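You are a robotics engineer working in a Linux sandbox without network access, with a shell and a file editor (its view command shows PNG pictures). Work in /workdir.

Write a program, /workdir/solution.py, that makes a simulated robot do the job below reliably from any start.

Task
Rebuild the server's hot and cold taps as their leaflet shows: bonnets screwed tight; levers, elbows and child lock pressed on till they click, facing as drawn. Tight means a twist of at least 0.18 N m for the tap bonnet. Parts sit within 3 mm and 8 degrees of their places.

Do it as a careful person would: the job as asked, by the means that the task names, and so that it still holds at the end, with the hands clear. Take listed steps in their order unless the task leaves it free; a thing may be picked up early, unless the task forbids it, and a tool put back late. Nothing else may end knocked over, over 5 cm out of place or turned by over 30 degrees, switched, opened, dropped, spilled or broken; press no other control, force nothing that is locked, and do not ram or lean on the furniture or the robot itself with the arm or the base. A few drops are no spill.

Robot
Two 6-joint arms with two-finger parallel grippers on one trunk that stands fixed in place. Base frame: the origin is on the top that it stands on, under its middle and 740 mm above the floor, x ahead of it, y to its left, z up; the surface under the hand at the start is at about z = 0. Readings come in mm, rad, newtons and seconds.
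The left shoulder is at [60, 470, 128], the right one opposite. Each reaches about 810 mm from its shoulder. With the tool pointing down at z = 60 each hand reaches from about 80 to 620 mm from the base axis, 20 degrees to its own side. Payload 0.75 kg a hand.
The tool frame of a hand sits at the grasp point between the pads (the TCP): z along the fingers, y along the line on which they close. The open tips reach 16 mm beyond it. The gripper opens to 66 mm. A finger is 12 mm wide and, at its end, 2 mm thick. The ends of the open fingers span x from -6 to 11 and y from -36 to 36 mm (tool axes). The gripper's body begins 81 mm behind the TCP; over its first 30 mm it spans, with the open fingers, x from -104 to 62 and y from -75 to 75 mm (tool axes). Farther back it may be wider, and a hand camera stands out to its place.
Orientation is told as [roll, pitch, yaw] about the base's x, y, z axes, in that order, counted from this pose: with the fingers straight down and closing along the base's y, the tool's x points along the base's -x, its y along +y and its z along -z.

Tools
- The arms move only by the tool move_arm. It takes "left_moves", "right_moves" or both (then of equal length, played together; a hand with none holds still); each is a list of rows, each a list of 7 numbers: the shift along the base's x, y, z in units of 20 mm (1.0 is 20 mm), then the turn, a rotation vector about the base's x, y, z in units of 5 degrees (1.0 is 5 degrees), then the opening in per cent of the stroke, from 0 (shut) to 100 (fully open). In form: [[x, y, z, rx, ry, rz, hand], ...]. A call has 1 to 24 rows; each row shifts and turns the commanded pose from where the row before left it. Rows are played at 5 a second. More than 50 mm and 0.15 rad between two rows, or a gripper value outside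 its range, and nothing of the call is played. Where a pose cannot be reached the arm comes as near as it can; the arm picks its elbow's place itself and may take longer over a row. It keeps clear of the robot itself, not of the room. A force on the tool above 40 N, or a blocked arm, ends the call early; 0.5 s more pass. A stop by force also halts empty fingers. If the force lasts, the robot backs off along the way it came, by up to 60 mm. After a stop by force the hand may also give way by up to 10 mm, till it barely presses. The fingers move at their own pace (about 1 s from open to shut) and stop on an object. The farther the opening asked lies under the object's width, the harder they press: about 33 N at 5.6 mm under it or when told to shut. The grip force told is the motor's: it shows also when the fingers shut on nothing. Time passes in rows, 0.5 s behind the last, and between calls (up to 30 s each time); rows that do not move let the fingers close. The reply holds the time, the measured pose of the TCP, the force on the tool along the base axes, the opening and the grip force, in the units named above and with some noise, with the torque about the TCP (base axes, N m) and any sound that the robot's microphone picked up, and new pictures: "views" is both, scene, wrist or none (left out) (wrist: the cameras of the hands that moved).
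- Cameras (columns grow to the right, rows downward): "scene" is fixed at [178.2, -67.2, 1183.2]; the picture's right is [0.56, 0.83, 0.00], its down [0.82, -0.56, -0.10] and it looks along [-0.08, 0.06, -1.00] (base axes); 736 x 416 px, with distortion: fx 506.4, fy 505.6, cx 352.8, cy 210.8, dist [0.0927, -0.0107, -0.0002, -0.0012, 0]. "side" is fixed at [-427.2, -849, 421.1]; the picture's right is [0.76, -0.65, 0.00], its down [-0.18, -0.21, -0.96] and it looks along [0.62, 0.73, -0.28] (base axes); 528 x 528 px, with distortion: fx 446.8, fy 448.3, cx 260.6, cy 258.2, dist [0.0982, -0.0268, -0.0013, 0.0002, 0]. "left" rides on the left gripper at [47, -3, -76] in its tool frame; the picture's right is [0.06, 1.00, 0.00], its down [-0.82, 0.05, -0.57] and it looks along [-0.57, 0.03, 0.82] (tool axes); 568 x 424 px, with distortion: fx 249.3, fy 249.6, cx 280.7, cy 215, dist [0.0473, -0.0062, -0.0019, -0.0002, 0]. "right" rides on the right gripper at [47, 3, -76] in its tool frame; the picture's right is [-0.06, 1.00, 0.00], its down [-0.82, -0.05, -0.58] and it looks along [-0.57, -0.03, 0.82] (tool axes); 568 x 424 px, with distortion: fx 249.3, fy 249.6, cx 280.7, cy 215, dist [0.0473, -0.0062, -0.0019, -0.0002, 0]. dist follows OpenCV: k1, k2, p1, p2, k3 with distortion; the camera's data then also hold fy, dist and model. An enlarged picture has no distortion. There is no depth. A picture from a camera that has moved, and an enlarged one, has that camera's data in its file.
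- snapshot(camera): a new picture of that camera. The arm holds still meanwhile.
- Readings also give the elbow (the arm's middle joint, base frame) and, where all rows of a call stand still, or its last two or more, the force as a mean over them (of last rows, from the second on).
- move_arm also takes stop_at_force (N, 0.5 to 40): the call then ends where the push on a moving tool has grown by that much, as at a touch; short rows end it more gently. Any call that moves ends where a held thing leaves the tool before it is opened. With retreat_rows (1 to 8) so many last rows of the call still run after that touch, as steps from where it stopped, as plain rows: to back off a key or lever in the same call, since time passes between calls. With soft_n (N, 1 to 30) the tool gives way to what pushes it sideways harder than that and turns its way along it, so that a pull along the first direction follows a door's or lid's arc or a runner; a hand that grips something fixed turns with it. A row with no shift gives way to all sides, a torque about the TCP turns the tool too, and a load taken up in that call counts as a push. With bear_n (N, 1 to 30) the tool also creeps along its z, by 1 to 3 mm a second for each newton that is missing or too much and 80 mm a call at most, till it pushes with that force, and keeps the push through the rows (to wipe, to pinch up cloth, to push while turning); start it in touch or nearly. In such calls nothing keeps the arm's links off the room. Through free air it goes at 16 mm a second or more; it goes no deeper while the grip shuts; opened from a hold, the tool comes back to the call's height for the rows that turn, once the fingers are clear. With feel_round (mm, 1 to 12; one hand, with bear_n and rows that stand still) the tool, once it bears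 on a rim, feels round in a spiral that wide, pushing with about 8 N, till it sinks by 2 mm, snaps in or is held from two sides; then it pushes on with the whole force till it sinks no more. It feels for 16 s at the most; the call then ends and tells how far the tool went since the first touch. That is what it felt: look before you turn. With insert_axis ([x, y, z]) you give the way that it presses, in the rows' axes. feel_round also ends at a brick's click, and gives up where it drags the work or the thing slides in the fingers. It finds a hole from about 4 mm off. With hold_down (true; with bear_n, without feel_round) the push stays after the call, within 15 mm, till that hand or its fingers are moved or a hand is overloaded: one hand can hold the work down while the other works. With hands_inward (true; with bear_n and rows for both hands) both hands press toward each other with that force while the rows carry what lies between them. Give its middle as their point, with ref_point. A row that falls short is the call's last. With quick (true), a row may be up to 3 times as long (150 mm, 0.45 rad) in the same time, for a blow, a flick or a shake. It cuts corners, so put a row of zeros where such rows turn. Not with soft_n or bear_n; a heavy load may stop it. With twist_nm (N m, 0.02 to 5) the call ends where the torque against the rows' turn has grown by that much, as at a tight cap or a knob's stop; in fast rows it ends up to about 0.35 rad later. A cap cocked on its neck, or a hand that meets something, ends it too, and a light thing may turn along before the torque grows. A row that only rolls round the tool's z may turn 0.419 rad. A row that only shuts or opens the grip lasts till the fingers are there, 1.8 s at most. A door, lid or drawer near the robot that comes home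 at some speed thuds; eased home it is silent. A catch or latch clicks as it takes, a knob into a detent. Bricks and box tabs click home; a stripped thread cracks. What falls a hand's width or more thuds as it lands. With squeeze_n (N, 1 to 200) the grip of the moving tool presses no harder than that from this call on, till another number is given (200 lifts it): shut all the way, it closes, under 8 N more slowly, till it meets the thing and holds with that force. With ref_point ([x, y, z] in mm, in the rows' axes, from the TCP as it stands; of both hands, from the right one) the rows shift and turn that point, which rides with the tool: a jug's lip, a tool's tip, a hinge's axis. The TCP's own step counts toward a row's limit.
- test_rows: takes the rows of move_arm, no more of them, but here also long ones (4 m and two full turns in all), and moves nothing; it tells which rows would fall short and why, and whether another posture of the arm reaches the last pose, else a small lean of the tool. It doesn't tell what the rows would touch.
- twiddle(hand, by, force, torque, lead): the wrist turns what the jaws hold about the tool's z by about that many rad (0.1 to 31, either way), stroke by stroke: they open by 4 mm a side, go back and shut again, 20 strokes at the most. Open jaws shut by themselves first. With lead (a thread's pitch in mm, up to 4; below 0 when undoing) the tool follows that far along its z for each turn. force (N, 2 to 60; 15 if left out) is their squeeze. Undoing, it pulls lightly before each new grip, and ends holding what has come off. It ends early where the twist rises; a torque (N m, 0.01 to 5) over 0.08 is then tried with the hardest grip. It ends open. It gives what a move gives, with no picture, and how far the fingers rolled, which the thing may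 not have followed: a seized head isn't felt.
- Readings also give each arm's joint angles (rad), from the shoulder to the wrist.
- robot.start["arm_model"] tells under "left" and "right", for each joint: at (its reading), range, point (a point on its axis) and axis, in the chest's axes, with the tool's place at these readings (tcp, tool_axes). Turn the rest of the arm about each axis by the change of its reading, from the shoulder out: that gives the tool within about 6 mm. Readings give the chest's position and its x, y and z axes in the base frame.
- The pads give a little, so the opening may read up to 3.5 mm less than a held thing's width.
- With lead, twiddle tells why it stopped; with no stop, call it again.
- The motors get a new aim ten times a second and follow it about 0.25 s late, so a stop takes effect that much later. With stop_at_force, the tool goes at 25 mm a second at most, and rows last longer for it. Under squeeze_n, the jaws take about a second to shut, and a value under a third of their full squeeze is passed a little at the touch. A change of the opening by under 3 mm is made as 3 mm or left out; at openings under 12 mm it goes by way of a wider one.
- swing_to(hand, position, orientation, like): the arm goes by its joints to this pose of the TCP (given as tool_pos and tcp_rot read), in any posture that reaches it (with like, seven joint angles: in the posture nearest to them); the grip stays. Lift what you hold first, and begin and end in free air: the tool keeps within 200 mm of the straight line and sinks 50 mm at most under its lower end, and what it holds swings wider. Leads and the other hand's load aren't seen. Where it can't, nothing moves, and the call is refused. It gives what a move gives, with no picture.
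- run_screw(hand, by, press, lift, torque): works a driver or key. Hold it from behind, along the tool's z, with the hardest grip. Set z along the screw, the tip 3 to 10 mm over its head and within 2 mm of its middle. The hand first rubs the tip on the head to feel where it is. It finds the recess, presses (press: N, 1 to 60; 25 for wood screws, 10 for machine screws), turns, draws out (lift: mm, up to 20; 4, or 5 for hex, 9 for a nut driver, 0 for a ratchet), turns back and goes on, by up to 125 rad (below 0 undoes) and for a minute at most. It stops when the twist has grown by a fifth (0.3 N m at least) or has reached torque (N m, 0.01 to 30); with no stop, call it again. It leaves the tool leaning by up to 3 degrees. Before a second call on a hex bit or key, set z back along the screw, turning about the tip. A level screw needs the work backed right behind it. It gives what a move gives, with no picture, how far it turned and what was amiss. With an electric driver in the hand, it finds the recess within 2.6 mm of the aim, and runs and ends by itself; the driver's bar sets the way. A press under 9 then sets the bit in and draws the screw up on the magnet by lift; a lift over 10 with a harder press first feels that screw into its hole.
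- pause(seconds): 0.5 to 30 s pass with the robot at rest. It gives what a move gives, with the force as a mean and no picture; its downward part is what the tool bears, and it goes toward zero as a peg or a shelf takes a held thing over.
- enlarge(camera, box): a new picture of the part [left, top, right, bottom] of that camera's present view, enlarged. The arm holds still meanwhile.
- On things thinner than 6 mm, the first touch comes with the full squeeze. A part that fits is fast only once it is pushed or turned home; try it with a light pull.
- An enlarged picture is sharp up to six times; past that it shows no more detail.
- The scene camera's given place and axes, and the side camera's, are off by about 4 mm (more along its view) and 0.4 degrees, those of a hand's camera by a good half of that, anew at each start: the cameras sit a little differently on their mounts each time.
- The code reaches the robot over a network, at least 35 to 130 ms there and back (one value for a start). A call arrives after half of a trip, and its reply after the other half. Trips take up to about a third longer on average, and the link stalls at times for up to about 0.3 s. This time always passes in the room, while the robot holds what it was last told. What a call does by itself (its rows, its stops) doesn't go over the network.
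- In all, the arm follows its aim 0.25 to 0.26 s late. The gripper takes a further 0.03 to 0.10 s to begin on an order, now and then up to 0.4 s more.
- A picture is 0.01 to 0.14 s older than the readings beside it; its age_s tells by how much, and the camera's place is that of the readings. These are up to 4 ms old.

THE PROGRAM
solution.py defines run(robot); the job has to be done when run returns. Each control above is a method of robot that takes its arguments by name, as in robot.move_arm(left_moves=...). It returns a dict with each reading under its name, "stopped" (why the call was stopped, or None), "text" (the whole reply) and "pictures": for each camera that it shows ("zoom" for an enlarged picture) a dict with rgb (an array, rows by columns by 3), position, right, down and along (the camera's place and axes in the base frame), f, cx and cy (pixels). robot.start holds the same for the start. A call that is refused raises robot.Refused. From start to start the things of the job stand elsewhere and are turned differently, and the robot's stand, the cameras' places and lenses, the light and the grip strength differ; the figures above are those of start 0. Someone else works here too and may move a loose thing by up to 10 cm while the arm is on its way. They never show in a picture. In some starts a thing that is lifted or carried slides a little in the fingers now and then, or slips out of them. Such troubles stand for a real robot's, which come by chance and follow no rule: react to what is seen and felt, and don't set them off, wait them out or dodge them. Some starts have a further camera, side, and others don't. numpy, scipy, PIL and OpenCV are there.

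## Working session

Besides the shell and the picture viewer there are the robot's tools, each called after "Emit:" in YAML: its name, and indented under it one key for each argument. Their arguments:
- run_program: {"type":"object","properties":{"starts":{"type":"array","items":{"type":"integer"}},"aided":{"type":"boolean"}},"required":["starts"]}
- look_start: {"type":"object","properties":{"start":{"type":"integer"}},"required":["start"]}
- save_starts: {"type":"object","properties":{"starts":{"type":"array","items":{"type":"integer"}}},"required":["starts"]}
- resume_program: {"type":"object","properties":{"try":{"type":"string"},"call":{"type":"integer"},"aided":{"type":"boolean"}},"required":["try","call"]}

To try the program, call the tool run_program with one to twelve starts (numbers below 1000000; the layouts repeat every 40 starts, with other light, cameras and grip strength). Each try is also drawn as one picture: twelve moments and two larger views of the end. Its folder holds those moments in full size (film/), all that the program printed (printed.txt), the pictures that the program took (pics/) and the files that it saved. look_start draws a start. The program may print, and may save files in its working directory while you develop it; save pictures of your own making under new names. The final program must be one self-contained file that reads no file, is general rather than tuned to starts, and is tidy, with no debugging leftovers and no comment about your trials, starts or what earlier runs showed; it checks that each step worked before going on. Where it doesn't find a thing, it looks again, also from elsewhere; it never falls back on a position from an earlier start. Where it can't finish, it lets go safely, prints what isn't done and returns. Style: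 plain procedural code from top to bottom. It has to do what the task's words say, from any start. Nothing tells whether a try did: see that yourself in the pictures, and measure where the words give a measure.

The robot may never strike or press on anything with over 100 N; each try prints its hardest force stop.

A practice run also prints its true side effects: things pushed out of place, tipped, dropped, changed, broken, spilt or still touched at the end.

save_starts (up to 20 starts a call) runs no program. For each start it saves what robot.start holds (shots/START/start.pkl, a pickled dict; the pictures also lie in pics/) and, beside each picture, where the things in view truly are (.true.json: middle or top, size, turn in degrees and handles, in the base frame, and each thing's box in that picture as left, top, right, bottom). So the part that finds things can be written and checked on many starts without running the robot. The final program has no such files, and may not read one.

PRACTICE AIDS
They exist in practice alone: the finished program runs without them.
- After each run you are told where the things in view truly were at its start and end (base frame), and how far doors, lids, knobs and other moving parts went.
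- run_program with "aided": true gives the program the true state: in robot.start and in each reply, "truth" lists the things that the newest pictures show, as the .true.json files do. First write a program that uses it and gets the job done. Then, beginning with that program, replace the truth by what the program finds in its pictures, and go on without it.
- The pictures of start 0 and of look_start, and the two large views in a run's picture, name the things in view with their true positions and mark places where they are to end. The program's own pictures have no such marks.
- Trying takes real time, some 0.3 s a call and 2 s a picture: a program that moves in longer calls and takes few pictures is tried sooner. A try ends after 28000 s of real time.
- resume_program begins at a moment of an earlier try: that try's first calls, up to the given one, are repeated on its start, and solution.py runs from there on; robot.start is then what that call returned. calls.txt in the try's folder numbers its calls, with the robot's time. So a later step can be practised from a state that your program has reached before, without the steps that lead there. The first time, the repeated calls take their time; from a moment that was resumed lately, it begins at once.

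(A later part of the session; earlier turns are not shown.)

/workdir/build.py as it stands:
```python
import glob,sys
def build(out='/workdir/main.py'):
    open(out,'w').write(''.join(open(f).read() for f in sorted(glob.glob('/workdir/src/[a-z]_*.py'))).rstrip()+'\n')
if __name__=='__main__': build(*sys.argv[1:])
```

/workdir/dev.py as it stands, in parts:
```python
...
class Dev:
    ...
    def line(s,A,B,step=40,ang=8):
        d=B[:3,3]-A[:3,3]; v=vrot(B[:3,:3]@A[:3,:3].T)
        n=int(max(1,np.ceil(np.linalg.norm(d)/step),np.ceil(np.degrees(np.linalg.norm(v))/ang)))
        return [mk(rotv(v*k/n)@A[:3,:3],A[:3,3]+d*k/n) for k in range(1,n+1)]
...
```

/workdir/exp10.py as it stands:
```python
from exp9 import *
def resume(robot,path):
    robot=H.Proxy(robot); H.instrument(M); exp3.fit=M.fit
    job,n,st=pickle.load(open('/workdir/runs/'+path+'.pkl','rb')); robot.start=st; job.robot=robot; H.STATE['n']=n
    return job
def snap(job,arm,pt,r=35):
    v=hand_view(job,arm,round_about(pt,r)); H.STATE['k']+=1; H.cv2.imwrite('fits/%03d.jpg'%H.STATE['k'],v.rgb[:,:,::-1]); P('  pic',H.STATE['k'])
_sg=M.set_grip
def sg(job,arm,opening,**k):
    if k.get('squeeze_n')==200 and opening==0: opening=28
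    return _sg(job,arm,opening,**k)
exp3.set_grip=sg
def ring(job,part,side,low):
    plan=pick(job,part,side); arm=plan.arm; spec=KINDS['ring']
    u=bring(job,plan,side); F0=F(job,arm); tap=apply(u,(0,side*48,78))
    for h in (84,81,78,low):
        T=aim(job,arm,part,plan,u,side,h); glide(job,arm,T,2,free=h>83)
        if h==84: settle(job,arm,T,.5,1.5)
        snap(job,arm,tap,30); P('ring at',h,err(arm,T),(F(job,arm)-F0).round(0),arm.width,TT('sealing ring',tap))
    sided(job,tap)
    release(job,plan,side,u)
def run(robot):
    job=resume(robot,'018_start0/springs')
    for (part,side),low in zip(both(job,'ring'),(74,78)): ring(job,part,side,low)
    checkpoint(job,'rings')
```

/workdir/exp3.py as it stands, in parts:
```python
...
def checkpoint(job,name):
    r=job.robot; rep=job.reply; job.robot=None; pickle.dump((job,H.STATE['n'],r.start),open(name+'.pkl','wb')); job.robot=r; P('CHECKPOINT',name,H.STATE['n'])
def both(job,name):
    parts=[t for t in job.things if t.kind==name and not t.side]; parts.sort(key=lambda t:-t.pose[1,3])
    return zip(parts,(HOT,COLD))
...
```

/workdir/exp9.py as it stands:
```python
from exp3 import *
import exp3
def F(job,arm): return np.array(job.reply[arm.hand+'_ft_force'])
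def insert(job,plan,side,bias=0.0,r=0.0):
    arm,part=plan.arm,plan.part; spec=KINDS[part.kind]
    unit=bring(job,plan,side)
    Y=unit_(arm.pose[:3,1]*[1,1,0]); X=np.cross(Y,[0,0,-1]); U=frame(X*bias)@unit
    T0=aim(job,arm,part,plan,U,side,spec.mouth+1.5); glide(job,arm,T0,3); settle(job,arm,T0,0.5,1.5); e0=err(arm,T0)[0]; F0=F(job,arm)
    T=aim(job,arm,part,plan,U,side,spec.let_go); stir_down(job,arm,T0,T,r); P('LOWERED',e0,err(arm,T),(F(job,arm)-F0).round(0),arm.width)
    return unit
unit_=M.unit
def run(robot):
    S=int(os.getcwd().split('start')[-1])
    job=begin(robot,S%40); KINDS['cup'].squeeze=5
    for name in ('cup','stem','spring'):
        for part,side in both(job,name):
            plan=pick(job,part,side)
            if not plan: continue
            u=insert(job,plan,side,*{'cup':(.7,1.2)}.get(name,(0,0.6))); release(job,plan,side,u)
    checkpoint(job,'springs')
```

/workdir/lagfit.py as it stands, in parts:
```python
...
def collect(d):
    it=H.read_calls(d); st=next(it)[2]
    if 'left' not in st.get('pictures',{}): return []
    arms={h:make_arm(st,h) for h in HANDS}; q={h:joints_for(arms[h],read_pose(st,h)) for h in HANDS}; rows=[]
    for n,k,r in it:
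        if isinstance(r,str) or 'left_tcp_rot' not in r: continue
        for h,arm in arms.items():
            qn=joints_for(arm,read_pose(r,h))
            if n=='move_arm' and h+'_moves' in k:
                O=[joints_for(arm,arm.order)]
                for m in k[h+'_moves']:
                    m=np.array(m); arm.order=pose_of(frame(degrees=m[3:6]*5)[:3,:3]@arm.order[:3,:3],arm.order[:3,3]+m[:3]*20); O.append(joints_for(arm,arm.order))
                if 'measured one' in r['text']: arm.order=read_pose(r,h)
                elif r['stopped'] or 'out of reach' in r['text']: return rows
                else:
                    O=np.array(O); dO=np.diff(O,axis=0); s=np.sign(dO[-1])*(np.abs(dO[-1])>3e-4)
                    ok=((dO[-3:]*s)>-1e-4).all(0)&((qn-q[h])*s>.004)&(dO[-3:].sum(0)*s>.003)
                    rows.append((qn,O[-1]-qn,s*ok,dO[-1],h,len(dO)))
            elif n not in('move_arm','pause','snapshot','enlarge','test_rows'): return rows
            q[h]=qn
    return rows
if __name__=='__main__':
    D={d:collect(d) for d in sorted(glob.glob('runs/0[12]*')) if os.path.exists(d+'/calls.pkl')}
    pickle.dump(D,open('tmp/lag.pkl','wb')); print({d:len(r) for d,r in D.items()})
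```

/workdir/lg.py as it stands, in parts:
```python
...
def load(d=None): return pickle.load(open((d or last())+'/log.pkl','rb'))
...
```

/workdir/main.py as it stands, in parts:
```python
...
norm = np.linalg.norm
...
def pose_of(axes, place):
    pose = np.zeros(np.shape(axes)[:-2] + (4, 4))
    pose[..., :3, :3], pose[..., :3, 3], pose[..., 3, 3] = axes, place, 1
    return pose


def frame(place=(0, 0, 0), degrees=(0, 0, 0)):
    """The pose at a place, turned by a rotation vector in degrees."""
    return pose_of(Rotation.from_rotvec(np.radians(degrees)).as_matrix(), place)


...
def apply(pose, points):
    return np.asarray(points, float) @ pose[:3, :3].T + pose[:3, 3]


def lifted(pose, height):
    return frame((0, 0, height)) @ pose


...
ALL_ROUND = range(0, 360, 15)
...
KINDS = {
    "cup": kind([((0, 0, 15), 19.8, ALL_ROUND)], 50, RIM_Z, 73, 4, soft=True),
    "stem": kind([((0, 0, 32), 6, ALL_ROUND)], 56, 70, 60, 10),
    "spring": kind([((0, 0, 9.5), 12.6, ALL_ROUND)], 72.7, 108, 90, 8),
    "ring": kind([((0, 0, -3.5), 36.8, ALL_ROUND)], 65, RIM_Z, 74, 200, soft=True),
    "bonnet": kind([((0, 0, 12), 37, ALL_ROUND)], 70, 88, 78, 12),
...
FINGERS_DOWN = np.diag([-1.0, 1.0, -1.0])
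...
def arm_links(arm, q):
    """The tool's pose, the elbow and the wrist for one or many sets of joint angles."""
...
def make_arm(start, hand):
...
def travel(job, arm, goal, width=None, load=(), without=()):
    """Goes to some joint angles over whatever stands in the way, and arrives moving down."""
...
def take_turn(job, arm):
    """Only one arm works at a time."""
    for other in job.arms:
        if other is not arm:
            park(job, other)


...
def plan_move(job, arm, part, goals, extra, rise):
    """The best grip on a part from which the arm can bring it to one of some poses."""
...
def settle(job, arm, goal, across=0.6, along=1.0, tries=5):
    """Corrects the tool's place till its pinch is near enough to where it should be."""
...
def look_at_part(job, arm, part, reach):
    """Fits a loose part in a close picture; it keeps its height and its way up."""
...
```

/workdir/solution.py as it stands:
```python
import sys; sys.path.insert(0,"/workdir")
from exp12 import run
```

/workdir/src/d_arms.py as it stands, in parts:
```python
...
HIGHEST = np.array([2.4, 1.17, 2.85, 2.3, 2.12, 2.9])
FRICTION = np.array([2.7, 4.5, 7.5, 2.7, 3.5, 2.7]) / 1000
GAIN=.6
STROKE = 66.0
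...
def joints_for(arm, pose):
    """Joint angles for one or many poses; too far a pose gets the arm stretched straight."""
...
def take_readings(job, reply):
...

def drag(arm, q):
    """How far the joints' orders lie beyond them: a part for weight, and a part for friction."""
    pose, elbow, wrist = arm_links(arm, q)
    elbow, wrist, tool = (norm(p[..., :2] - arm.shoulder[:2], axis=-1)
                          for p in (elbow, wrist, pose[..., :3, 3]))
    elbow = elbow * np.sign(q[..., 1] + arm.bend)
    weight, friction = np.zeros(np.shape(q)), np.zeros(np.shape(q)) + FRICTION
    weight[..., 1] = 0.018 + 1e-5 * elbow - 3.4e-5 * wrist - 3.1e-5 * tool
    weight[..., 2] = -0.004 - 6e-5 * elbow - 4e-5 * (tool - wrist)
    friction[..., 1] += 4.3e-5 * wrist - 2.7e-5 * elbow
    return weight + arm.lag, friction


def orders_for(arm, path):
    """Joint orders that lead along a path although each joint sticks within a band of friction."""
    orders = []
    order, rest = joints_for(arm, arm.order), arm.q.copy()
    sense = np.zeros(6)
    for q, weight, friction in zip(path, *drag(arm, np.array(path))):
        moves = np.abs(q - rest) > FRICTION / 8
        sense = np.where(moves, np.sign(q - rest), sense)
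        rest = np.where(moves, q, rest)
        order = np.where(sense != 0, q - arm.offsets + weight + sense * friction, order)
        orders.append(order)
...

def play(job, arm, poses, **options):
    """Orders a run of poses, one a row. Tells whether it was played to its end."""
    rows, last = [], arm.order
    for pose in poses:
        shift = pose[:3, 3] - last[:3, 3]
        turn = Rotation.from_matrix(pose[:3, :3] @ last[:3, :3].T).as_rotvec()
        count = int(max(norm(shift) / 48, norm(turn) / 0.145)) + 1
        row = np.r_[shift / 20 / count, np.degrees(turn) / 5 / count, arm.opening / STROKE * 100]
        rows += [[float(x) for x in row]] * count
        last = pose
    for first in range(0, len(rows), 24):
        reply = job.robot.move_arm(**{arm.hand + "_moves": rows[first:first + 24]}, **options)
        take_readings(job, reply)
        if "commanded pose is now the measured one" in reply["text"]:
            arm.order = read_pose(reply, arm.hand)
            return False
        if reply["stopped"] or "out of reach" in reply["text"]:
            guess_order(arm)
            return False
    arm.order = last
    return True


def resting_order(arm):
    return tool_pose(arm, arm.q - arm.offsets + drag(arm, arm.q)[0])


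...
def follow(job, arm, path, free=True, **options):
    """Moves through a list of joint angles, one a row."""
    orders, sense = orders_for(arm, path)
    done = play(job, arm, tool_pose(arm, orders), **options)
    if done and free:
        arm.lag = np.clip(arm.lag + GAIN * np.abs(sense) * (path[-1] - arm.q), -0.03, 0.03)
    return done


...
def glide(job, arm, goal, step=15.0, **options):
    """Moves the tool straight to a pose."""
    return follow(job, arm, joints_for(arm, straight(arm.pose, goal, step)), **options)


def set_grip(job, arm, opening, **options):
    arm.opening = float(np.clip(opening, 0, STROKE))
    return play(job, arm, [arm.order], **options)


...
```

Emit:
run_program:
  starts: [0,40]

```text
start 0: the program ran to its end; ended at 411 s after 292 calls; force stops 0; side effects: none; picture: runs/022_start0/film.png
truly, at the start (base frame, mm): valve cup middle [96.0, 118.0, 10.0], turned -171.0 degrees; valve stem middle [361.0, 198.0, 26.0], turned 149.0 degrees; valve spring middle [339.0, 261.0, 8.0], turned 134.0 degrees; sealing ring middle [232.0, 350.0, 21.0], turned -78.0 degrees; valve cup middle [100.0, -5.0, 10.0], turned 144.0 degrees; valve stem middle [191.0, -127.0, 26.0], turned -122.0 degrees; valve spring middle [279.0, 195.0, 8.0], turned -139.0 degrees; sealing ring middle [286.0, -285.0, 21.0], turned -69.0 degrees; tap bonnet middle [28.0, 94.0, 12.0], turned 93.0 degrees; red tap lever middle [6.0, -300.0, 13.0], turned -27.0 degrees; inlet elbow middle [350.0, 362.0, 8.0], turned -113.0 degrees; tap bonnet middle [121.0, -113.0, 12.0], turned -75.0 degrees; blue tap lever middle [45.0, 306.0, 10.0], turned -4.0 degrees; inlet elbow middle [22.0, -90.0, 8.0], turned 131.0 degrees; child lock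 button middle [121.0, 62.0, 7.0], turned 55.0 degrees; tap parts block middle [242.0, 303.0, 10.0], turned -78.0 degrees
truly, at the end (base frame, mm): valve cup middle [96.0, 118.0, 10.0], turned -171.0 degrees; valve stem middle [361.0, 198.0, 26.0], turned 149.0 degrees; valve spring middle [339.0, 261.0, 8.0], turned 134.0 degrees; sealing ring middle [232.0, 350.0, 21.0], turned -78.0 degrees; valve cup middle [100.0, -5.0, 10.0], turned 144.0 degrees; valve stem middle [191.0, -127.0, 26.0], turned -122.0 degrees; valve spring middle [279.0, 195.0, 8.0], turned -139.0 degrees; sealing ring middle [286.0, -285.0, 21.0], turned -69.0 degrees; tap bonnet middle [28.0, 94.0, 12.0], turned 93.0 degrees; red tap lever middle [6.0, -300.0, 13.0], turned -27.0 degrees; inlet elbow middle [350.0, 362.0, 8.0], turned -113.0 degrees; tap bonnet middle [121.0, -113.0, 12.0], turned -75.0 degrees; blue tap lever middle [45.0, 306.0, 10.0], turned -4.0 degrees; inlet elbow middle [22.0, -90.0, 8.0], turned 131.0 degrees; child lock button middle [121.0, 62.0, 7.0], turned 55.0 degrees; tap leaflet middle [506.0, 142.0, 133.0], turned -92.0 degrees

start 40: the program ran to its end; ended at 398 s after 292 calls; force stops 0; side effects: none; picture: runs/022_start40/film.png
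truly, at the start (base frame, mm): valve cup middle [96.0, 118.0, 10.0], turned -171.0 degrees; valve stem middle [361.0, 198.0, 26.0], turned 149.0 degrees; valve spring middle [339.0, 261.0, 8.0], turned 134.0 degrees; sealing ring middle [232.0, 350.0, 21.0], turned -78.0 degrees; valve cup middle [100.0, -5.0, 10.0], turned 144.0 degrees; valve stem middle [191.0, -127.0, 26.0], turned -122.0 degrees; valve spring middle [279.0, 195.0, 8.0], turned -139.0 degrees; sealing ring middle [286.0, -285.0, 21.0], turned -69.0 degrees; tap bonnet middle [28.0, 94.0, 12.0], turned 93.0 degrees; red tap lever middle [6.0, -300.0, 13.0], turned -27.0 degrees; inlet elbow middle [350.0, 362.0, 8.0], turned -113.0 degrees; tap bonnet middle [121.0, -113.0, 12.0], turned -75.0 degrees; blue tap lever middle [45.0, 306.0, 10.0], turned -4.0 degrees; inlet elbow middle [22.0, -90.0, 8.0], turned 131.0 degrees; child lock button middle [121.0, 62.0, 7.0], turned 55.0 degrees; tap parts block middle [269.0, -240.0, 10.0], turned -69.0 degrees
truly, at the end (base frame, mm): valve cup middle [96.0, 118.0, 10.0], turned -171.0 degrees; valve stem middle [361.0, 198.0, 26.0], turned 149.0 degrees; valve spring middle [339.0, 261.0, 8.0], turned 134.0 degrees; sealing ring middle [232.0, 350.0, 21.0], turned -78.0 degrees; valve cup middle [100.0, -5.0, 10.0], turned 144.0 degrees; valve stem middle [191.0, -127.0, 26.0], turned -122.0 degrees; valve spring middle [279.0, 195.0, 8.0], turned -139.0 degrees; sealing ring middle [286.0, -285.0, 21.0], turned -69.0 degrees; tap bonnet middle [28.0, 94.0, 12.0], turned 93.0 degrees; red tap lever middle [6.0, -300.0, 13.0], turned -27.0 degrees; inlet elbow middle [350.0, 362.0, 8.0], turned -113.0 degrees; tap bonnet middle [121.0, -113.0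, 12.0], turned -75.0 degrees; blue tap lever middle [45.0, 306.0, 10.0], turned -4.0 degrees; inlet elbow middle [22.0, -90.0, 8.0], turned 131.0 degrees; child lock button middle [121.0, 62.0, 7.0], turned 55.0 degrees; tap leaflet middle [506.0, 142.0, 133.0], turned -92.0 degrees
```

```bash
cd /workdir && grep -h RMS runs/022_*/out.txt; sed -n 22,34p runs/022_start0/out.txt | cut -c1-200
```

```text
 143.5 #100 RMS 0.3 1 lateral [2.76 2.06 1.56 0.87 1.   1.01] z [7.28 2.46 1.47 1.29 1.62 1.36] max [5.82 3.67 2.47 1.78 1.84 1.92]
 277.7 #196 RMS 0.6 1 lateral [3.15 1.68 0.98 1.05 0.82 0.76] z [6.97 2.56 1.2  1.38 1.54 1.69] max [5.55 2.62 1.68 1.73 1.8  1.2 ]
 411.3 #292 RMS 0.9 1 lateral [3.21 1.21 1.03 0.97 1.23 0.85] z [7.57 4.52 1.07 1.1  2.22 1.57] max [5.38 2.   2.22 2.   2.41 1.5 ]
 138.5 #100 RMS 0.6 0.8 lateral [2.89 1.57 1.05 1.13 0.99 0.96] z [7.75 3.36 1.41 1.26 1.28 1.13] max [5.1  2.4  1.71 1.94 1.6  1.71]
 268.3 #196 RMS 0.6 1.2 lateral [3.41 2.08 1.13 1.01 1.46 0.99] z [7.12 3.2  1.28 1.73 2.31 2.14] max [7.38 3.61 2.14 1.53 3.69 1.82]
 397.8 #292 RMS 0.3 1.2 lateral [2.34 1.98 1.56 1.08 0.94 0.89] z [6.93 1.86 1.8  1.63 1.27 2.22] max [4.95 3.35 2.43 2.32 1.7  1.32]
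 184.9 #130 4 [[1.2, -0.5, -1.8], [0.0, 0.3, -0.4], [0.4, 0.3, -0.9], [-0.8, 0.1, -1.1], [0.2, -0.0, 2.8], [0.1, 0.0, 0.6]] [ -0. -15.  10.   1.  -5.  -1.]
 193.9 #136 5 [[0.6, -0.3, 10.1], [1.1, -0.2, -3.6], [-0.4, -1.1, -0.7], [-0.2, 1.2, -1.5], [-0.3, -0.1, -0.5], [-0.2, -0.2, -0.1]] [ -1. -14.  15.   2.  -6.  -2.]
 202.8 #142 6 [[-3.1, 2.6, -4.9], [-2.2, 0.9, -2.2], [-1.0, 0.9, -1.4], [-0.2, 0.9, -1.0], [0.4, 0.8, -0.4], [-0.9, -0.8, 2.3]] [ -2. -10.  -5.   2.  -5.  -4.]
 210.6 #148 7 [[1.8, -1.3, 0.9], [2.0, -1.7, 0.6], [0.5, 0.3, 0.7], [0.1, -1.1, -0.2], [-1.0, 1.5, 2.3], [1.1, -0.4, -1.3]] [ -2. -12.   5.   1.  -5.  -5.]
 219.3 #154 8 [[1.8, -3.4, 0.2], [-0.0, 0.3, 4.0], [-1.4, 0.2, -2.4], [-0.3, 1.7, -2.4], [0.3, -0.6, 0.9], [0.0, -0.3, -0.9]] [ -1. -13.   7.   1.   0.  -4.]
 227.2 #160 9 [[1.6, 0.4, 12.9], [-0.1, -0.4, -5.1], [-1.1, 0.2, -1.2], [-0.1, 0.7, -0.1], [0.2, 0.3, -2.1], [-0.3, -0.2, 2.0]] [-2. -9. 10.  2. -2. -4.]
 236.2 #166 10 [[-2.3, 3.0, -5.2], [-1.8, 1.8, -1.3], [-0.7, 0.7, -0.5], [0.5, -0.2, -1.4], [0.0, -1.2, 2.4], [0.9, 0.1, -1.9]] [ -7. -17.   1.   3.  -3.  -8.]
 244.4 #172 11 [[0.8, -3.3, 1.1], [-0.3, -1.7, 1.4], [-0.5, -0.3, 1.1], [0.5, 0.2, -0.6], [-0.5, -0.5, 0.2], [0.5, 0.9, 2.6]] [ -0. -15.  12.   2.  -8.  -2.]
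 252.5 #178 12 [[1.9, 0.4, -1.0], [0.7, 0.4, -0.8], [-1.6, -0.5, 0.2], [-0.3, 0.2, 1.4], [0.4, 0.2, -1.0], [-0.5, -0.5, -0.2]] [ -3. -12.   7.   2.  -1.  -3.]
 260.8 #184 13 [[-1.0, -0.6, 12.6], [0.2, -0.1, -5.0], [0.5, -0.5, -0.2], [-1.1, -1.1, -0.8], [-0.8, 0.8, -0.8], [-0.8, -0.1, -2.4]] [ -0. -10.  13.  -1.  -2.  -0.]
 269.7 #190 14 [[-5.0, 2.4, -5.6], [-1.4, 2.1, 0.0], [-0.6, -0.6, -2.4], [0.3, 0.6, 1.1], [-0.6, -0.8, -1.2], [-0.3, -0.6, 1.0]] [  2. -10.  -2.   3.  -5.  -0.]
 277.7 #196 15 [[4.1, 0.3, 1.6], [1.4, -1.5, 1.0], [1.0, 0.1, -0.2], [-1.0, -0.8, 1.7], [0.6, 0.6, -2.2], [0.3, 0.9, 2.3]] [ -4. -12.  11.   4.  -5.  -7.]
 277.7 #196 RMS 0.6 1 lateral [3.15 1.68 0.98 1.05 0.82 0.76] z [6.97 2.56 1.2  1.38 1.54 1.69] max [5.55 2.62 1.68 1.73 1.8  1.2 ]
```

```bash
cd /workdir && python - <<'E'
s=open('lagfit.py').read()
s=s.replace("            elif n not in(","            elif n=='swing_to':\n                if k['hand']==h: arm.order=pose_of(Rotation.from_euler('xyz',k['orientation']).as_matrix()@FINGERS_DOWN,k['position'])\n            elif n not in(")
s=s.replace("runs/0[12]*","runs/022*").replace("ok=((dO[-3:]*s)>-1e-4).all(0)&((qn-q[h])*s>.004)&(dO[-3:].sum(0)*s>.003)","s=np.sign(O[-1]-O[max(0,len(O)-4)]); ok=((dO[-3:]*s)>-3e-4).all(0)&((qn-q[h])*s>.002)&(dO[-3:].sum(0)*s>.003)")
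open('lagfit.py','w').write(s)
E
python lagfit.py; cat > t19.py <<'E'
import pickle,harness as H,numpy as np,cv2
from main import *
D=pickle.load(open('tmp/lag.pkl','rb')); st=pickle.load(open('shots/0/start.pkl','rb')); arm=make_arm(st,'left')
im=np.full((6*190,1500,3),255,np.uint8)
for c,(d,R) in enumerate(D.items()):
    q=np.array([r[0] for r in R]); T,e,w=arm_links(arm,q); rw=norm(w[:,:2]-arm.shoulder[:2],axis=1)
    for i,r in enumerate(R):
        for j in range(6):
            if r[2][j]:
                col=(0,0,255) if r[2][j]>0 else (255,0,0); y=int(j*190+95-r[1][j]*1000*2.2-(j==1)*35)
                cv2.circle(im,(int(c*750+i*1.3),y),2,col,-1); x=[(q[i,0]+1.5)*300,(rw[i]-150),rw[i]-150,(q[i,5]+1)*170,(q[i,4]-1)*500,(q[i,5]+1)*170][j]; cv2.circle(im,(int(c*750+400+x),y),2,col,-1)
for j in range(6):
    for k in (-10,0,10): y=int(j*190+95-k*2.2-(j==1)*35); cv2.line(im,(0,y),(1500,y),(0,0,0) if k==0 else (200,200,200),1)
cv2.imwrite('tmp/a.png',im)
E
python t19.py
```

```text
{'runs/022_start0': 290, 'runs/022_start40': 290}
```

View /workdir/tmp/a.png

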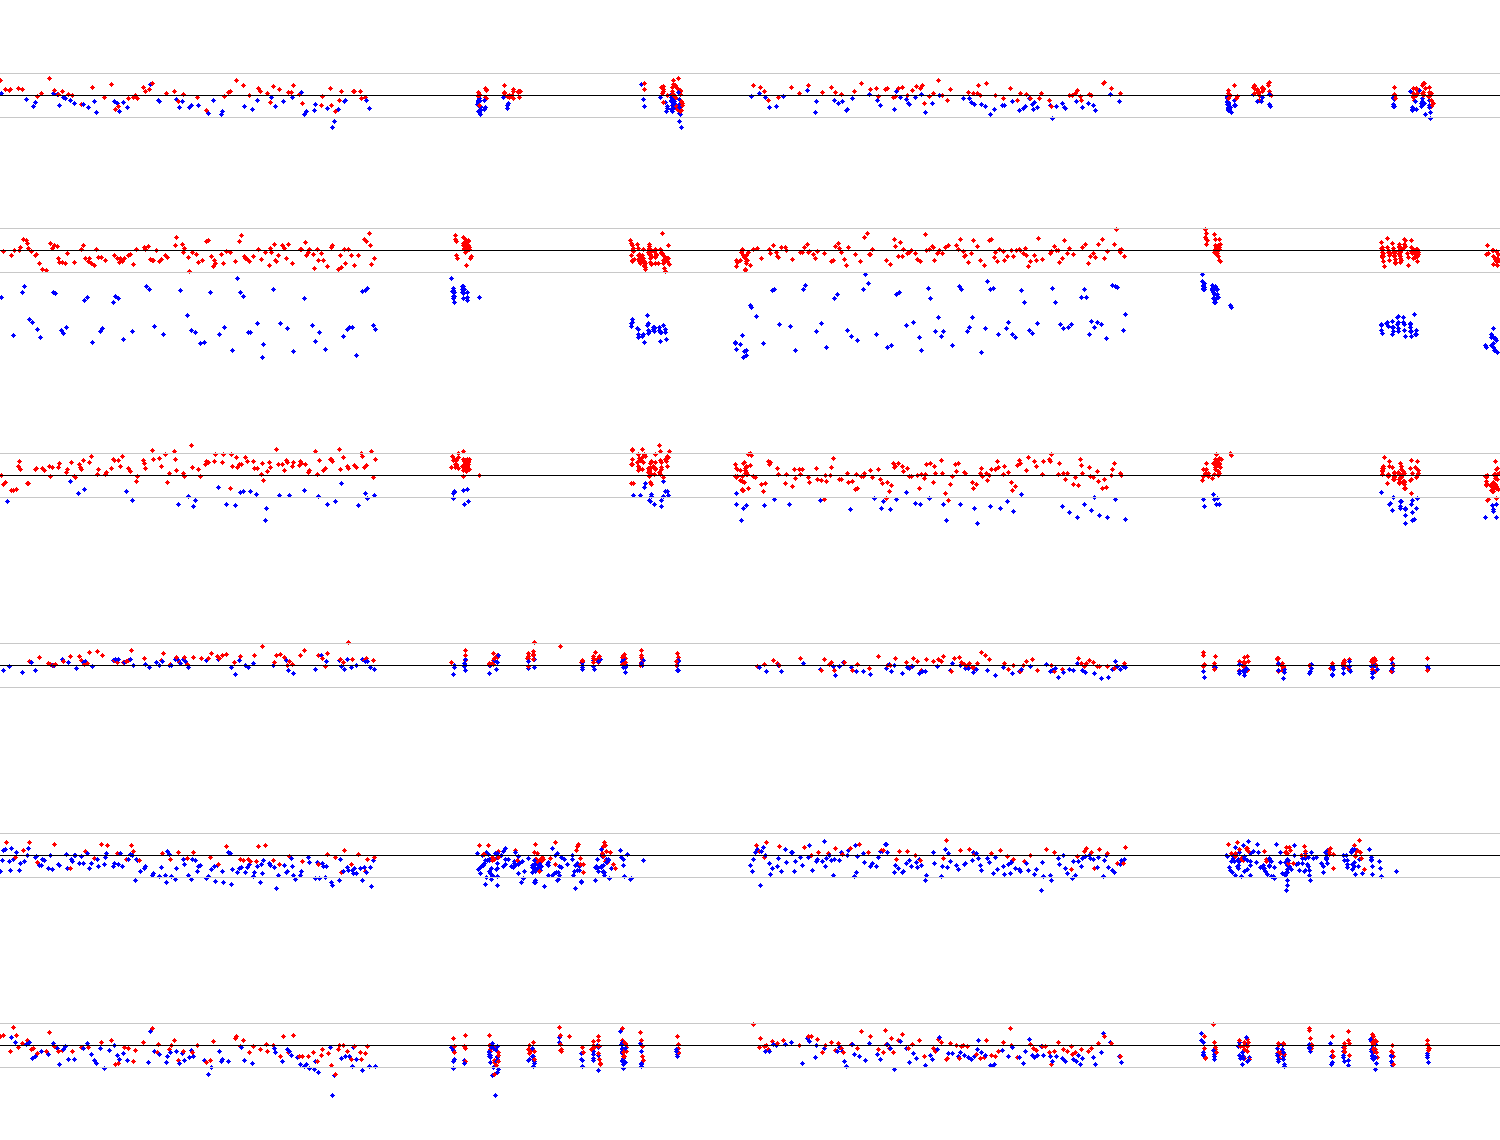

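```bash
cd /workdir && cat > t18.py <<'E'
import pickle,harness as H,numpy as np
from main import *
D=pickle.load(open('tmp/lag.pkl','rb')); st=pickle.load(open('shots/0/start.pkl','rb')); arm=make_arm(st,'left')
R=[(d,)+r for d,x in D.items() for r in x]
q=np.array([r[1] for r in R]); L=np.array([r[2] for r in R])*1000; S=np.array([r[3] for r in R]); N=np.array([r[6] for r in R])
T,e,w=arm_links(arm,q); out=np.c_[np.cos(q[:,0]),np.sin(q[:,0])]; rad=lambda p:((p[:,:2]-arm.shoulder[:2])*out).sum(1)/100
re,rw,rt=rad(e),rad(w),rad(T[:,:3,3]); one=np.ones(len(q))
for j,F in [(0,[one]),(1,[one,(rt+rw)/2]),(2,[one,rt-rw]),(3,[one]),(4,[one]),(5,[one])]:
  for lab,sel in(('all',N>0),('long',N>5),('short',N<=2)):
    m=(S[:,j]!=0)&sel; G=np.array(F).T; A=np.c_[G,G*S[:,j:j+1]][m]; y=L[m,j]
    c=np.linalg.lstsq(A,y,rcond=None)[0]; r=y-A@c
    print(j+1,lab,m.sum(),c,'sd',r.std().round(2),'autocorr',np.corrcoef(r[1:],r[:-1])[0,1].round(2))
E
python t18.py
```

```text
1 all 239 [-1.66  2.42] sd 2.87 autocorr 0.39
1 long 93 [-1.22  2.74] sd 2.77 autocorr 0.09
1 short 93 [-1.92  2.02] sd 2.97 autocorr 0.32
2 all 399 [ 1.16 -4.87  3.76  3.15] sd 2.98 autocorr 0.35
2 long 39 [ 394.66 -174.79 -364.04  166.68] sd 3.86 autocorr 0.04
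2 short 225 [ 1.8  -5.05  3.51  3.23] sd 2.93 autocorr 0.27
3 all 325 [-4.3  -6.16  7.39 -0.91] sd 3.97 autocorr 0.43
3 long 27 [ 4.32 45.9   4.32 45.9 ] sd 3.29 autocorr 0.2
3 short 149 [-4.36 -5.83  7.33 -0.58] sd 3.91 autocorr 0.39
4 all 244 [0.4  1.27] sd 2.28 autocorr 0.35
4 long 2 [0.39 0.39] sd 2.17 autocorr nan
4 short 178 [0.37 1.11] sd 2.21 autocorr 0.31
5 all 367 [-2.23  2.35] sd 3.87 autocorr 0.26
5 long 28 [-3.12  3.12] sd 4.8 autocorr -0.02
5 short 189 [-2.38  2.5 ] sd 3.44 autocorr 0.26
6 all 316 [-3.02  1.77] sd 3.85 autocorr 0.38
6 long 91 [-2.34  1.87] sd 3.91 autocorr 0.0
6 short 155 [-3.59  1.35] sd 3.37 autocorr 0.3
numpy/lib/_function_base_impl.py:3057: RuntimeWarning: Degrees of freedom <= 0 for slice
  c = cov(x, y, rowvar, dtype=dtype)
numpy/lib/_function_base_impl.py:2914: RuntimeWarning: divide by zero encountered in divide
  c *= np.true_divide(1, fact)
numpy/lib/_function_base_impl.py:2914: RuntimeWarning: invalid value encountered in multiply
  c *= np.true_divide(1, fact)
```

```bash
cd /workdir && python - <<'E'
s=open('src/d_arms.py').read()
a=s.index('def drag(arm, q):'); b=s.index('def play(job')
s=s[:a]+'''def drag(arm, q):
    """How far the joints' orders lie beyond them: a part for weight, and a part for friction."""
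    pose, _, wrist = arm_links(arm, q)
    wrist, tool = (norm(p[..., :2] - arm.shoulder[:2], axis=-1) for p in (wrist, pose[..., :3, 3]))
    weight, friction = np.zeros(np.shape(q)), np.zeros(np.shape(q)) + FRICTION
    weight[..., 1] = 0.001 - 2.45e-5 * (wrist + tool)
    weight[..., 2] = -0.0045 - 6e-5 * (tool - wrist)
    friction[..., 1] += 1.6e-5 * (wrist + tool)
    return weight + arm.lag, friction


def orders_for(arm, path):
    """Joint orders that lead along a path although each joint sticks within a band of friction."""
    orders, rest, sense = [], arm.q, np.zeros(6)
    for q, weight, friction in zip(path, *drag(arm, np.array(path))):
        moves = np.abs(q - rest) > 7e-4
        sense = np.where(moves, np.sign(q - rest), sense)
        rest = np.where(moves, q, rest)
        orders.append(q - arm.offsets + weight + sense * friction)
    return np.array(orders), sense


'''+s[b:]
s=s.replace('FRICTION = np.array([2.7, 4.5, 7.5, 2.7, 3.5, 2.7]) / 1000\nGAIN=.6','FRICTION = np.array([2.2, 3.5, 7.0, 1.5, 2.5, 2.0]) / 1000')
s=s.replace('GAIN * np.abs(sense)','0.35 * np.abs(sense)')
s=s.replace('return play(job, arm, [arm.order], **options)','return play(job, arm, [resting_order(arm)], **options)')
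open('src/d_arms.py','w').write(s)
s=open('exp10.py').read()
s=s.replace("H.STATE['n']=n\n","H.STATE['n']=n\n    for a in job.arms:\n        if a.lag.ndim>1: a.lag=np.zeros(6); a.order_known=False\n")
open('exp10.py','w').write(s)
E
python build.py
cat > exp13.py <<'E'
from exp10 import *
from exp10 import _sg
def sg(job,arm,opening,**k):
    if k.get('squeeze_n')==200 and opening==0: opening=35.5
    return _sg(job,arm,opening,**k)
exp3.set_grip=sg
KINDS['ring'].soft=False; KINDS['ring'].holds=[((0,0,-2),36.8,ALL_ROUND)]
def run(robot):
    job=resume(robot,'018_start0/springs')
    for (part,side),low in zip(both(job,'ring'),(74,78)): ring(job,part,side,low)
    checkpoint(job,'rings')
E
sed -i 's/exp12/exp13/' solution.py
```

```text
(no output)
```

Emit:
resume_program:
  try: "018_start0"
  call: 169
  aided: true

```text
start 0: the program ran to its end; ended at 302 s after 60 calls; force stops 0; side effects: none; picture: runs/023_start0/film.png
truly, at the start (base frame, mm): valve cup middle [96.0, 118.0, 10.0], turned -171.0 degrees; valve stem middle [361.0, 198.0, 26.0], turned 149.0 degrees; valve spring middle [339.0, 261.0, 8.0], turned 134.0 degrees; sealing ring middle [232.0, 350.0, 21.0], turned -78.0 degrees; valve cup middle [100.0, -5.0, 10.0], turned 144.0 degrees; valve stem middle [191.0, -127.0, 26.0], turned -122.0 degrees; valve spring middle [279.0, 195.0, 8.0], turned -139.0 degrees; sealing ring middle [286.0, -285.0, 21.0], turned -69.0 degrees; tap bonnet middle [28.0, 94.0, 12.0], turned 93.0 degrees; red tap lever middle [6.0, -300.0, 13.0], turned -27.0 degrees; inlet elbow middle [350.0, 362.0, 8.0], turned -113.0 degrees; tap bonnet middle [121.0, -113.0, 12.0], turned -75.0 degrees; blue tap lever middle [45.0, 306.0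, 10.0], turned -4.0 degrees; inlet elbow middle [22.0, -90.0, 8.0], turned 131.0 degrees; child lock button middle [121.0, 62.0, 7.0], turned 55.0 degrees; tap parts block middle [242.0, 303.0, 10.0], turned -78.0 degrees
truly, at the end (base frame, mm): valve cup middle [192.0, 88.0, 60.0], turned -170.0 degrees; valve stem middle [192.0, 89.0, 82.0], turned 120.0 degrees; valve spring middle [192.0, 88.0, 81.0], turned 82.0 degrees; sealing ring middle [232.0, 349.0, 21.0], turned -78.0 degrees; valve cup middle [192.0, -8.0, 60.0], turned 113.0 degrees; valve stem middle [192.0, -8.0, 82.0], turned -120.0 degrees; valve spring middle [193.0, -7.0, 81.0], turned -165.0 degrees; sealing ring middle [286.0, -284.0, 21.0], turned -69.0 degrees; tap bonnet middle [28.0, 94.0, 12.0], turned 93.0 degrees; red tap lever middle [6.0, -300.0, 13.0], turned -27.0 degrees; inlet elbow middle [350.0, 362.0, 8.0], turned -113.0 degrees; tap bonnet middle [121.0, -113.0, 12.0], turned -75.0 degrees; blue tap lever middle [45.0, 306.0, 10.0], turned -4.0 degrees; inlet elbow middle [22.0, -90.0, 8.0], turned 131.0 degrees; child lock button middle [121.0, 62.0, 7.0], turned 55.0 degrees; tap parts block middle [269.0, -240.0, 10.0], turned -69.0 degrees
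```

```bash
cd /workdir && cut -c1-200 runs/023_start0/out.txt
```

```text
   0.0 #169 == ring 1 left cost 1.0 0.7 lean 0.0 [-0.61 -0.22  2.54 -0.    0.82 -0.03] [-1.22  0.25  1.73  0.    1.17  0.08]
 243.6 #172   fit1 ring q0.72 n 523 d [ 0.1 -0.4 -0.1] [-0.2 -0.3  0. ] at [233.9 352.7  17.9]
 245.0 #173 over [-0.2 -0.2  0.5] 0.2
 245.0 #174   fit2 ring q0.74 n 520 d [ 0.1 -0.   0. ] [-0.1  0.  -0. ] at [233.9 352.6  17.9]
 246.4 #175 down [-0.6  0.4  1.3] 0.1
 248.1 #177 settled [-0.2 -0.6 -0.6] 0.3
 249.4 #178 grip 36.0 0.0 [ 0.8 -1.1 -0.1] 0.5
 250.8 #179 lifted 36.0 0.1
 250.8 #180   fit3 ring q0.13 n 460 d [ 0.4 -0.   0.2] [-0.4 -0.8 -0. ] at [233.4 353.1  46.9]
 250.8 #180 truth [([232.0, 349.0, 21.0], -78.0, 0, [18.0, 23.0])] est [233.8 353.   49.7]
 254.8 #181 at 122 [0.3 0.6 0.7] 0.2 36.0
 254.8 #182   fit4 ring q0.19 n 442 d [0.3 0.  0.2] [-0.1 -0.6  0. ] at [197.5  91.2 122.5]
 254.8 #182   fit5 unit q0.79 n 1315 d [-0.6 -0.2  0. ] [0.1 0.2 0.1] at [196.9  42.2  -0. ]
 257.2 #183 at 86.0 [-0.1 -0.5 -0.3] 0.1 36.0
 257.2 #184   fit6 ring q0.18 n 459 d [ 0.4 -0.  -0.3] [ 0.2 -2.2 -0. ] at [196.5  89.9  86. ]
 257.2 #184   fit7 unit q0.71 n 356 d [-0.4 -0.1  0.2] [0.1 0.1 0.1] at [197.1  42.2   0.1]
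 260.2 #188   pic 8
 260.2 #188 ring at 84 (array([-0.3, -0.2,  0.1]), 0.1) [-2.  3. -6.] 36.0 [([232.0, 349.0, 21.0], -78.0, 0, [18.0, 23.0])]
 261.4 #190   pic 9
 261.4 #190 ring at 81 (array([ 0.7, -0.1,  0.8]), 0.3) [-1.  0. -1.] 36.0 [([232.0, 349.0, 21.0], -78.0, 0, [18.0, 23.0])]
 262.7 #192   pic 10
 262.7 #192 ring at 78 (array([ 0. , -0.4, -0.1]), 0.3) [-1. -0. -0.] 36.0 [([232.0, 349.0, 21.0], -78.0, 0, [18.0, 23.0])]
 263.9 #194   pic 11
 263.9 #194 ring at 74 (array([-0.1, -0.3,  0. ]), 0.2) [-1. -1. -0.] 36.0 [([232.0, 349.0, 21.0], -78.0, 0, [18.0, 23.0])]
 263.9 #195   side pic 12
 267.0 #198   fit13 ring q0.55 n 290 d [-0.1  1.  -0.9] [-1.6 -0.5  0. ] at [196.8  91.1  64.3]
 267.0 #198 RESULT ring [([232.0, 349.0, 21.0], -78.0, 0, [18.0, 23.0])] tap [197.3  90.2]
 267.0 #199   side pic 14
 272.9 #200 == ring -1 right cost 0.3 0.0 lean 0.0 [0.69 0.03 2.25 0.   0.86 0.06] [ 1.28  0.51  1.32 -0.    1.32 -0.03]
 279.0 #203   fit15 ring q0.73 n 523 d [-1.6 -0.6  1.4] [ 0.1 -0.3  0. ] at [ 295.2 -282.5   19.4]
 280.4 #204 over [0.6 0.5 0.3] 0.4
 280.4 #205   fit16 ring q0.71 n 521 d [ 0.3 -0.1 -0.2] [ 0.  -0.2 -0. ] at [ 294.8 -282.5   19.2]
 281.9 #206 down [-1.1 -1.4  1.3] 0.2
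 283.5 #208 settled [-0.   0.3 -0.5] 0.1
 284.9 #209 grip 36.0 0.1 [-0.   0.6 -0.3] 0.1
 286.3 #210 lifted 36.0 0.0
 286.3 #211   fit17 ring q0.08 n 454 d [ 0.2 -0.   0. ] [-0.1 -0.5 -0. ] at [ 293.9 -281.8   47.8]
 286.3 #211 truth [([286.0, -284.0, 21.0], -69.0, 0, [18.0, 23.0])] est [ 294.1 -281.7   50.4]
 290.4 #212 at 122 [-1.6 -0.9  0.3] 0.2 36.0
 290.4 #213   fit18 ring q0.14 n 435 d [ 0.2 -0.   0.2] [ 0.   0.6 -0. ] at [196.2  -6.8 122.1]
 290.4 #213   fit19 unit q0.76 n 1304 d [ 0.  -0.1  0.3] [-0.2 -0.  -0.1] at [197.7  41.9   0.2]
 292.9 #214 at 86.0 [ 0.8 -0.3  0.6] 0.2 36.0
 292.9 #215   fit20 ring q0.13 n 448 d [-0.3  0.  -0.1] [-0.2  0.6  0. ] at [198.7  -5.9  86.9]
 292.9 #215   fit21 unit q0.78 n 362 d [ 0.  -0.3  0.3] [ 0.  -0.1 -0. ] at [197.7  41.9   0.3]
 295.1 #218   pic 22
 295.1 #218 ring at 84 (array([ 0.1, -0.3, -0.3]), 0.1) [-1. -3. -3.] 36.0 [([286.0, -284.0, 21.0], -69.0, 0, [18.0, 23.0])]
 296.3 #220   pic 23
 296.3 #220 ring at 81 (array([ 0.6,  0.2, -0.4]), 0.1) [2. 1. 1.] 36.0 [([286.0, -284.0, 21.0], -69.0, 0, [18.0, 23.0])]
 297.5 #222   pic 24
 297.5 #222 ring at 78 (array([ 0.1,  0.4, -1.2]), 0.1) [2. 0. 0.] 36.0 [([286.0, -284.0, 21.0], -69.0, 0, [18.0, 23.0])]
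 298.5 #224   pic 25
 298.5 #224 ring at 78 (array([ 0.3, -0.6, -1.5]), 0.3) [ 1.  3. -8.] 36.0 [([286.0, -284.0, 21.0], -69.0, 0, [18.0, 23.0])]
 298.5 #225   side pic 26
 301.1 #228   fit27 ring q0.53 n 327 d [-0.7 -0.8 -0.8] [ 0.3 -0.9 -0. ] at [197.2  -6.9  64.4]
 301.1 #228 RESULT ring [([286.0, -284.0, 21.0], -69.0, 0, [18.0, 23.0])] tap [197.8  -5.8]
 301.1 #229   side pic 28
 301.1 #229 CHECKPOINT rings 229
```

```bash
cd /workdir && cat > exp11.py <<'E'
from exp10 import *
from exp10 import _sg
def rt(arm): 
    t=TT('sealing ring',arm.pose[:3,3])[0]; return t[0],t[2]
def run(robot):
    job=resume(robot,'018_start0/springs')
    rings=[t for t in job.things if t.kind=='ring']
    for i,part in enumerate(rings):
        arm=job.arms[0 if part.pose[1,3]>0 else 1]; take_turn(job,arm)
        plan=plan_move(job,arm,part,part.pose[None],0,30); home=part.pose
        st=lambda:(arm.width,job.reply[arm.hand+'_gripper_force'])
        for w,d in [[(35.4,-2),(35.3,-2),(35.2,-2),(35.1,-2),(35.0,-2),(34.8,-2)],[(35.4,-5),(35.3,-5),(35.2,-5),(35.1,-5),(35,-5),(34.8,-5)]][i]:
            G=frame((0,0,d+3.5))@plan.way.grip
            travel(job,arm,joints_for(arm,lifted(home@plan.way.grip,24)),46)
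            H.STATE['quiet']=1; part.pose=home; f=look_at_part(job,arm,part,8); home=part.pose=f.pose; goal=part.pose@G
            if f.quality<.5: P('lost'); break
            arm.opening=41; glide(job,arm,lifted(goal,1.5),6); settle(job,arm,goal,0.7,1.2)
            log=[st()]; _sg(job,arm,w,squeeze_n=200); log+=[st()]; e=err(arm,goal)[0]
            glide(job,arm,lifted(goal,11),2); log+=['up',st()]; snap(job,arm,apply(arm.pose,PINCH),28); t=rt(arm); dz=lambda:round(rt(arm)[0][2]-apply(arm.pose,PINCH)[2],1)
            log+=[dz()]
            if t[0][2]>25:
                for k in range(2):
                    take_readings(job,job.robot.pause(seconds=6)); snap(job,arm,apply(arm.pose,PINCH),28); log+=[st(),dz()]
                if dz()>-2:
                    glide(job,arm,lifted(goal,90),40); glide(job,arm,lifted(goal,11),40); snap(job,arm,apply(arm.pose,PINCH),28); log+=['shaken',st(),dz(),rt(arm)[1]]
                    glide(job,arm,lifted(goal,2),3); settle(job,arm,lifted(goal,2),.7,2)
            P('RING',w,d,e,log)
            _sg(job,arm,46); glide(job,arm,lifted(arm.pose,20),10)
E
sed -i 's/exp13/exp11/' solution.py
```

```text
(no output)
```

Emit:
resume_program:
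  try: "018_start0"
  call: 169
  aided: true

```text
start 0: the program ran to its end; ended at 436 s after 147 calls; force stops 0; side effects: none; picture: runs/024_start0/film.png
truly, at the start (base frame, mm): valve cup middle [96.0, 118.0, 10.0], turned -171.0 degrees; valve stem middle [361.0, 198.0, 26.0], turned 149.0 degrees; valve spring middle [339.0, 261.0, 8.0], turned 134.0 degrees; sealing ring middle [232.0, 350.0, 21.0], turned -78.0 degrees; valve cup middle [100.0, -5.0, 10.0], turned 144.0 degrees; valve stem middle [191.0, -127.0, 26.0], turned -122.0 degrees; valve spring middle [279.0, 195.0, 8.0], turned -139.0 degrees; sealing ring middle [286.0, -285.0, 21.0], turned -69.0 degrees; tap bonnet middle [28.0, 94.0, 12.0], turned 93.0 degrees; red tap lever middle [6.0, -300.0, 13.0], turned -27.0 degrees; inlet elbow middle [350.0, 362.0, 8.0], turned -113.0 degrees; tap bonnet middle [121.0, -113.0, 12.0], turned -75.0 degrees; blue tap lever middle [45.0, 306.0, 10.0], turned -4.0 degrees; inlet elbow middle [22.0, -90.0, 8.0], turned 131.0 degrees; child lock button middle [121.0, 62.0, 7.0], turned 55.0 degrees; tap parts block middle [242.0, 303.0, 10.0], turned -78.0 degrees
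truly, at the end (base frame, mm): valve cup middle [192.0, 88.0, 60.0], turned -170.0 degrees; valve stem middle [192.0, 89.0, 82.0], turned 120.0 degrees; sealing ring middle [232.0, 349.0, 21.0], turned -78.0 degrees; valve cup middle [192.0, -8.0, 60.0], turned 113.0 degrees; valve stem middle [192.0, -8.0, 82.0], turned -120.0 degrees; valve spring middle [193.0, -7.0, 81.0], turned -165.0 degrees; sealing ring middle [287.0, -285.0, 21.0], turned -69.0 degrees; tap bonnet middle [28.0, 94.0, 12.0], turned 93.0 degrees; red tap lever middle [6.0, -300.0, 13.0], turned -27.0 degrees; inlet elbow middle [350.0, 362.0, 8.0], turned -113.0 degrees; tap bonnet middle [121.0, -113.0, 12.0], turned -75.0 degrees; blue tap lever middle [45.0, 306.0, 10.0], turned -4.0 degrees; inlet elbow middle [22.0, -90.0, 8.0], turned 131.0 degrees; child lock button middle [121.0, 62.0, 7.0], turned 55.0 degrees; tap parts block middle [269.0, -240.0, 10.0], turned -69.0 degrees; tap parts block middle [242.0, 302.0, 10.0], turned -78.0 degrees
```

```bash
cd /workdir && grep -v " pic " runs/024_start0/out.txt | sed 's/np.float64//g' | cut -c1-230
```

```text
 249.2 #177 RING 35.4 -2 [-0.6 -0.2 -0.8] [(40.2, 0.1), (35.7, 1.7), 'up', (35.4, 0.5), (-1.9)]
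 275.3 #193 RING 35.3 -2 [0.4 0.  0.7] [(40.6, 0.1), (35.7, 0.2), 'up', (35.7, 0.2), (4.0), (35.7, 0.7), (4.3), (35.7, 0.2), (3.7), 'shaken', (35.7, 0.5), (2.5), 0]
 284.5 #201   <move_arm> {} stopped in row 4 (left hand): the held thing left the tool [cmd=meas]
 284.5 #202 RING 35.2 -2 [ 0.1  0.3 -0. ] [(40.6, 0.0), (35.5, 2.8), 'up', (35.4, 2.1), (4.1)]
 294.2 #212 RING 35.1 -2 [-0.9  0.2 -1. ] [(41.1, 0.1), (34.7, 6.3), 'up', (36.2, 0.0), (-6.1)]
 304.6 #221   <move_arm> {} stopped in row 3 (left hand): the held thing left the tool [cmd=meas]
 304.6 #222 RING 35.0 -2 [-0.1 -0.3  0.2] [(41.1, 0.1), (35.5, 3.3), 'up', (34.7, 0.1), (1.3)]
 313.7 #230   <move_arm> {} stopped in row 1 (left hand): the held thing left the tool [cmd=meas]
 313.7 #231 RING 34.8 -2 [-0.7  0.5 -0.4] [(40.8, 0.0), (35.0, 2.1), 'up', (35.0, 0.3), (5.3)]
 350.4 #251 RING 35.4 -5 [ 0.8  1.  -0.3] [(41.4, 0.1), (35.7, 0.8), 'up', (35.7, 0.3), (6.5), (35.7, 0.8), (6.1), (35.7, 0.4), (6.8), 'shaken', (35.7, 0.8), (5.1), 0]
 375.8 #267 RING 35.3 -5 [ 1.  -0.9  0. ] [(40.6, 0.1), (35.7, 0.0), 'up', (35.8, 0.7), (6.4), (35.8, 0.0), (6.0), (35.8, 0.3), (5.8), 'shaken', (35.8, 0.0), (5.4), 1]
 386.3 #277 RING 35.2 -5 [-0.3 -0.1 -0.9] [(40.8, 0.1), (35.2, 1.7), 'up', (35.4, 1.4), (1.5)]
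 393.7 #284   <move_arm> {'squeeze_n': 200} stopped in row 1 (right hand): the held thing left the tool [cmd=meas]
 414.1 #295 RING 35.1 -5 [-0.2  0.4 -0.4] [(41.1, 0.0), (34.9, 0.0), 'up', (35.4, 1.4), (4.7), (35.5, 2.4), (3.7), (35.5, 2.1), (2.4), 'shaken', (35.5, 2.6), (1.4), 1]
 423.6 #303   <move_arm> {} stopped in row 4 (right hand): the held thing left the tool [cmd=meas]
 423.6 #304 RING 35 -5 [-0.  -0.2  0.1] [(40.6, 0.0), (35.4, 2.4), 'up', (35.2, 2.0), (1.1)]
 433.2 #314 RING 34.8 -5 [-1.3  0.4 -0.2] [(41.3, 0.0), (33.3, 1.7), 'up', (35.8, 0.1), (-1.7)]
```

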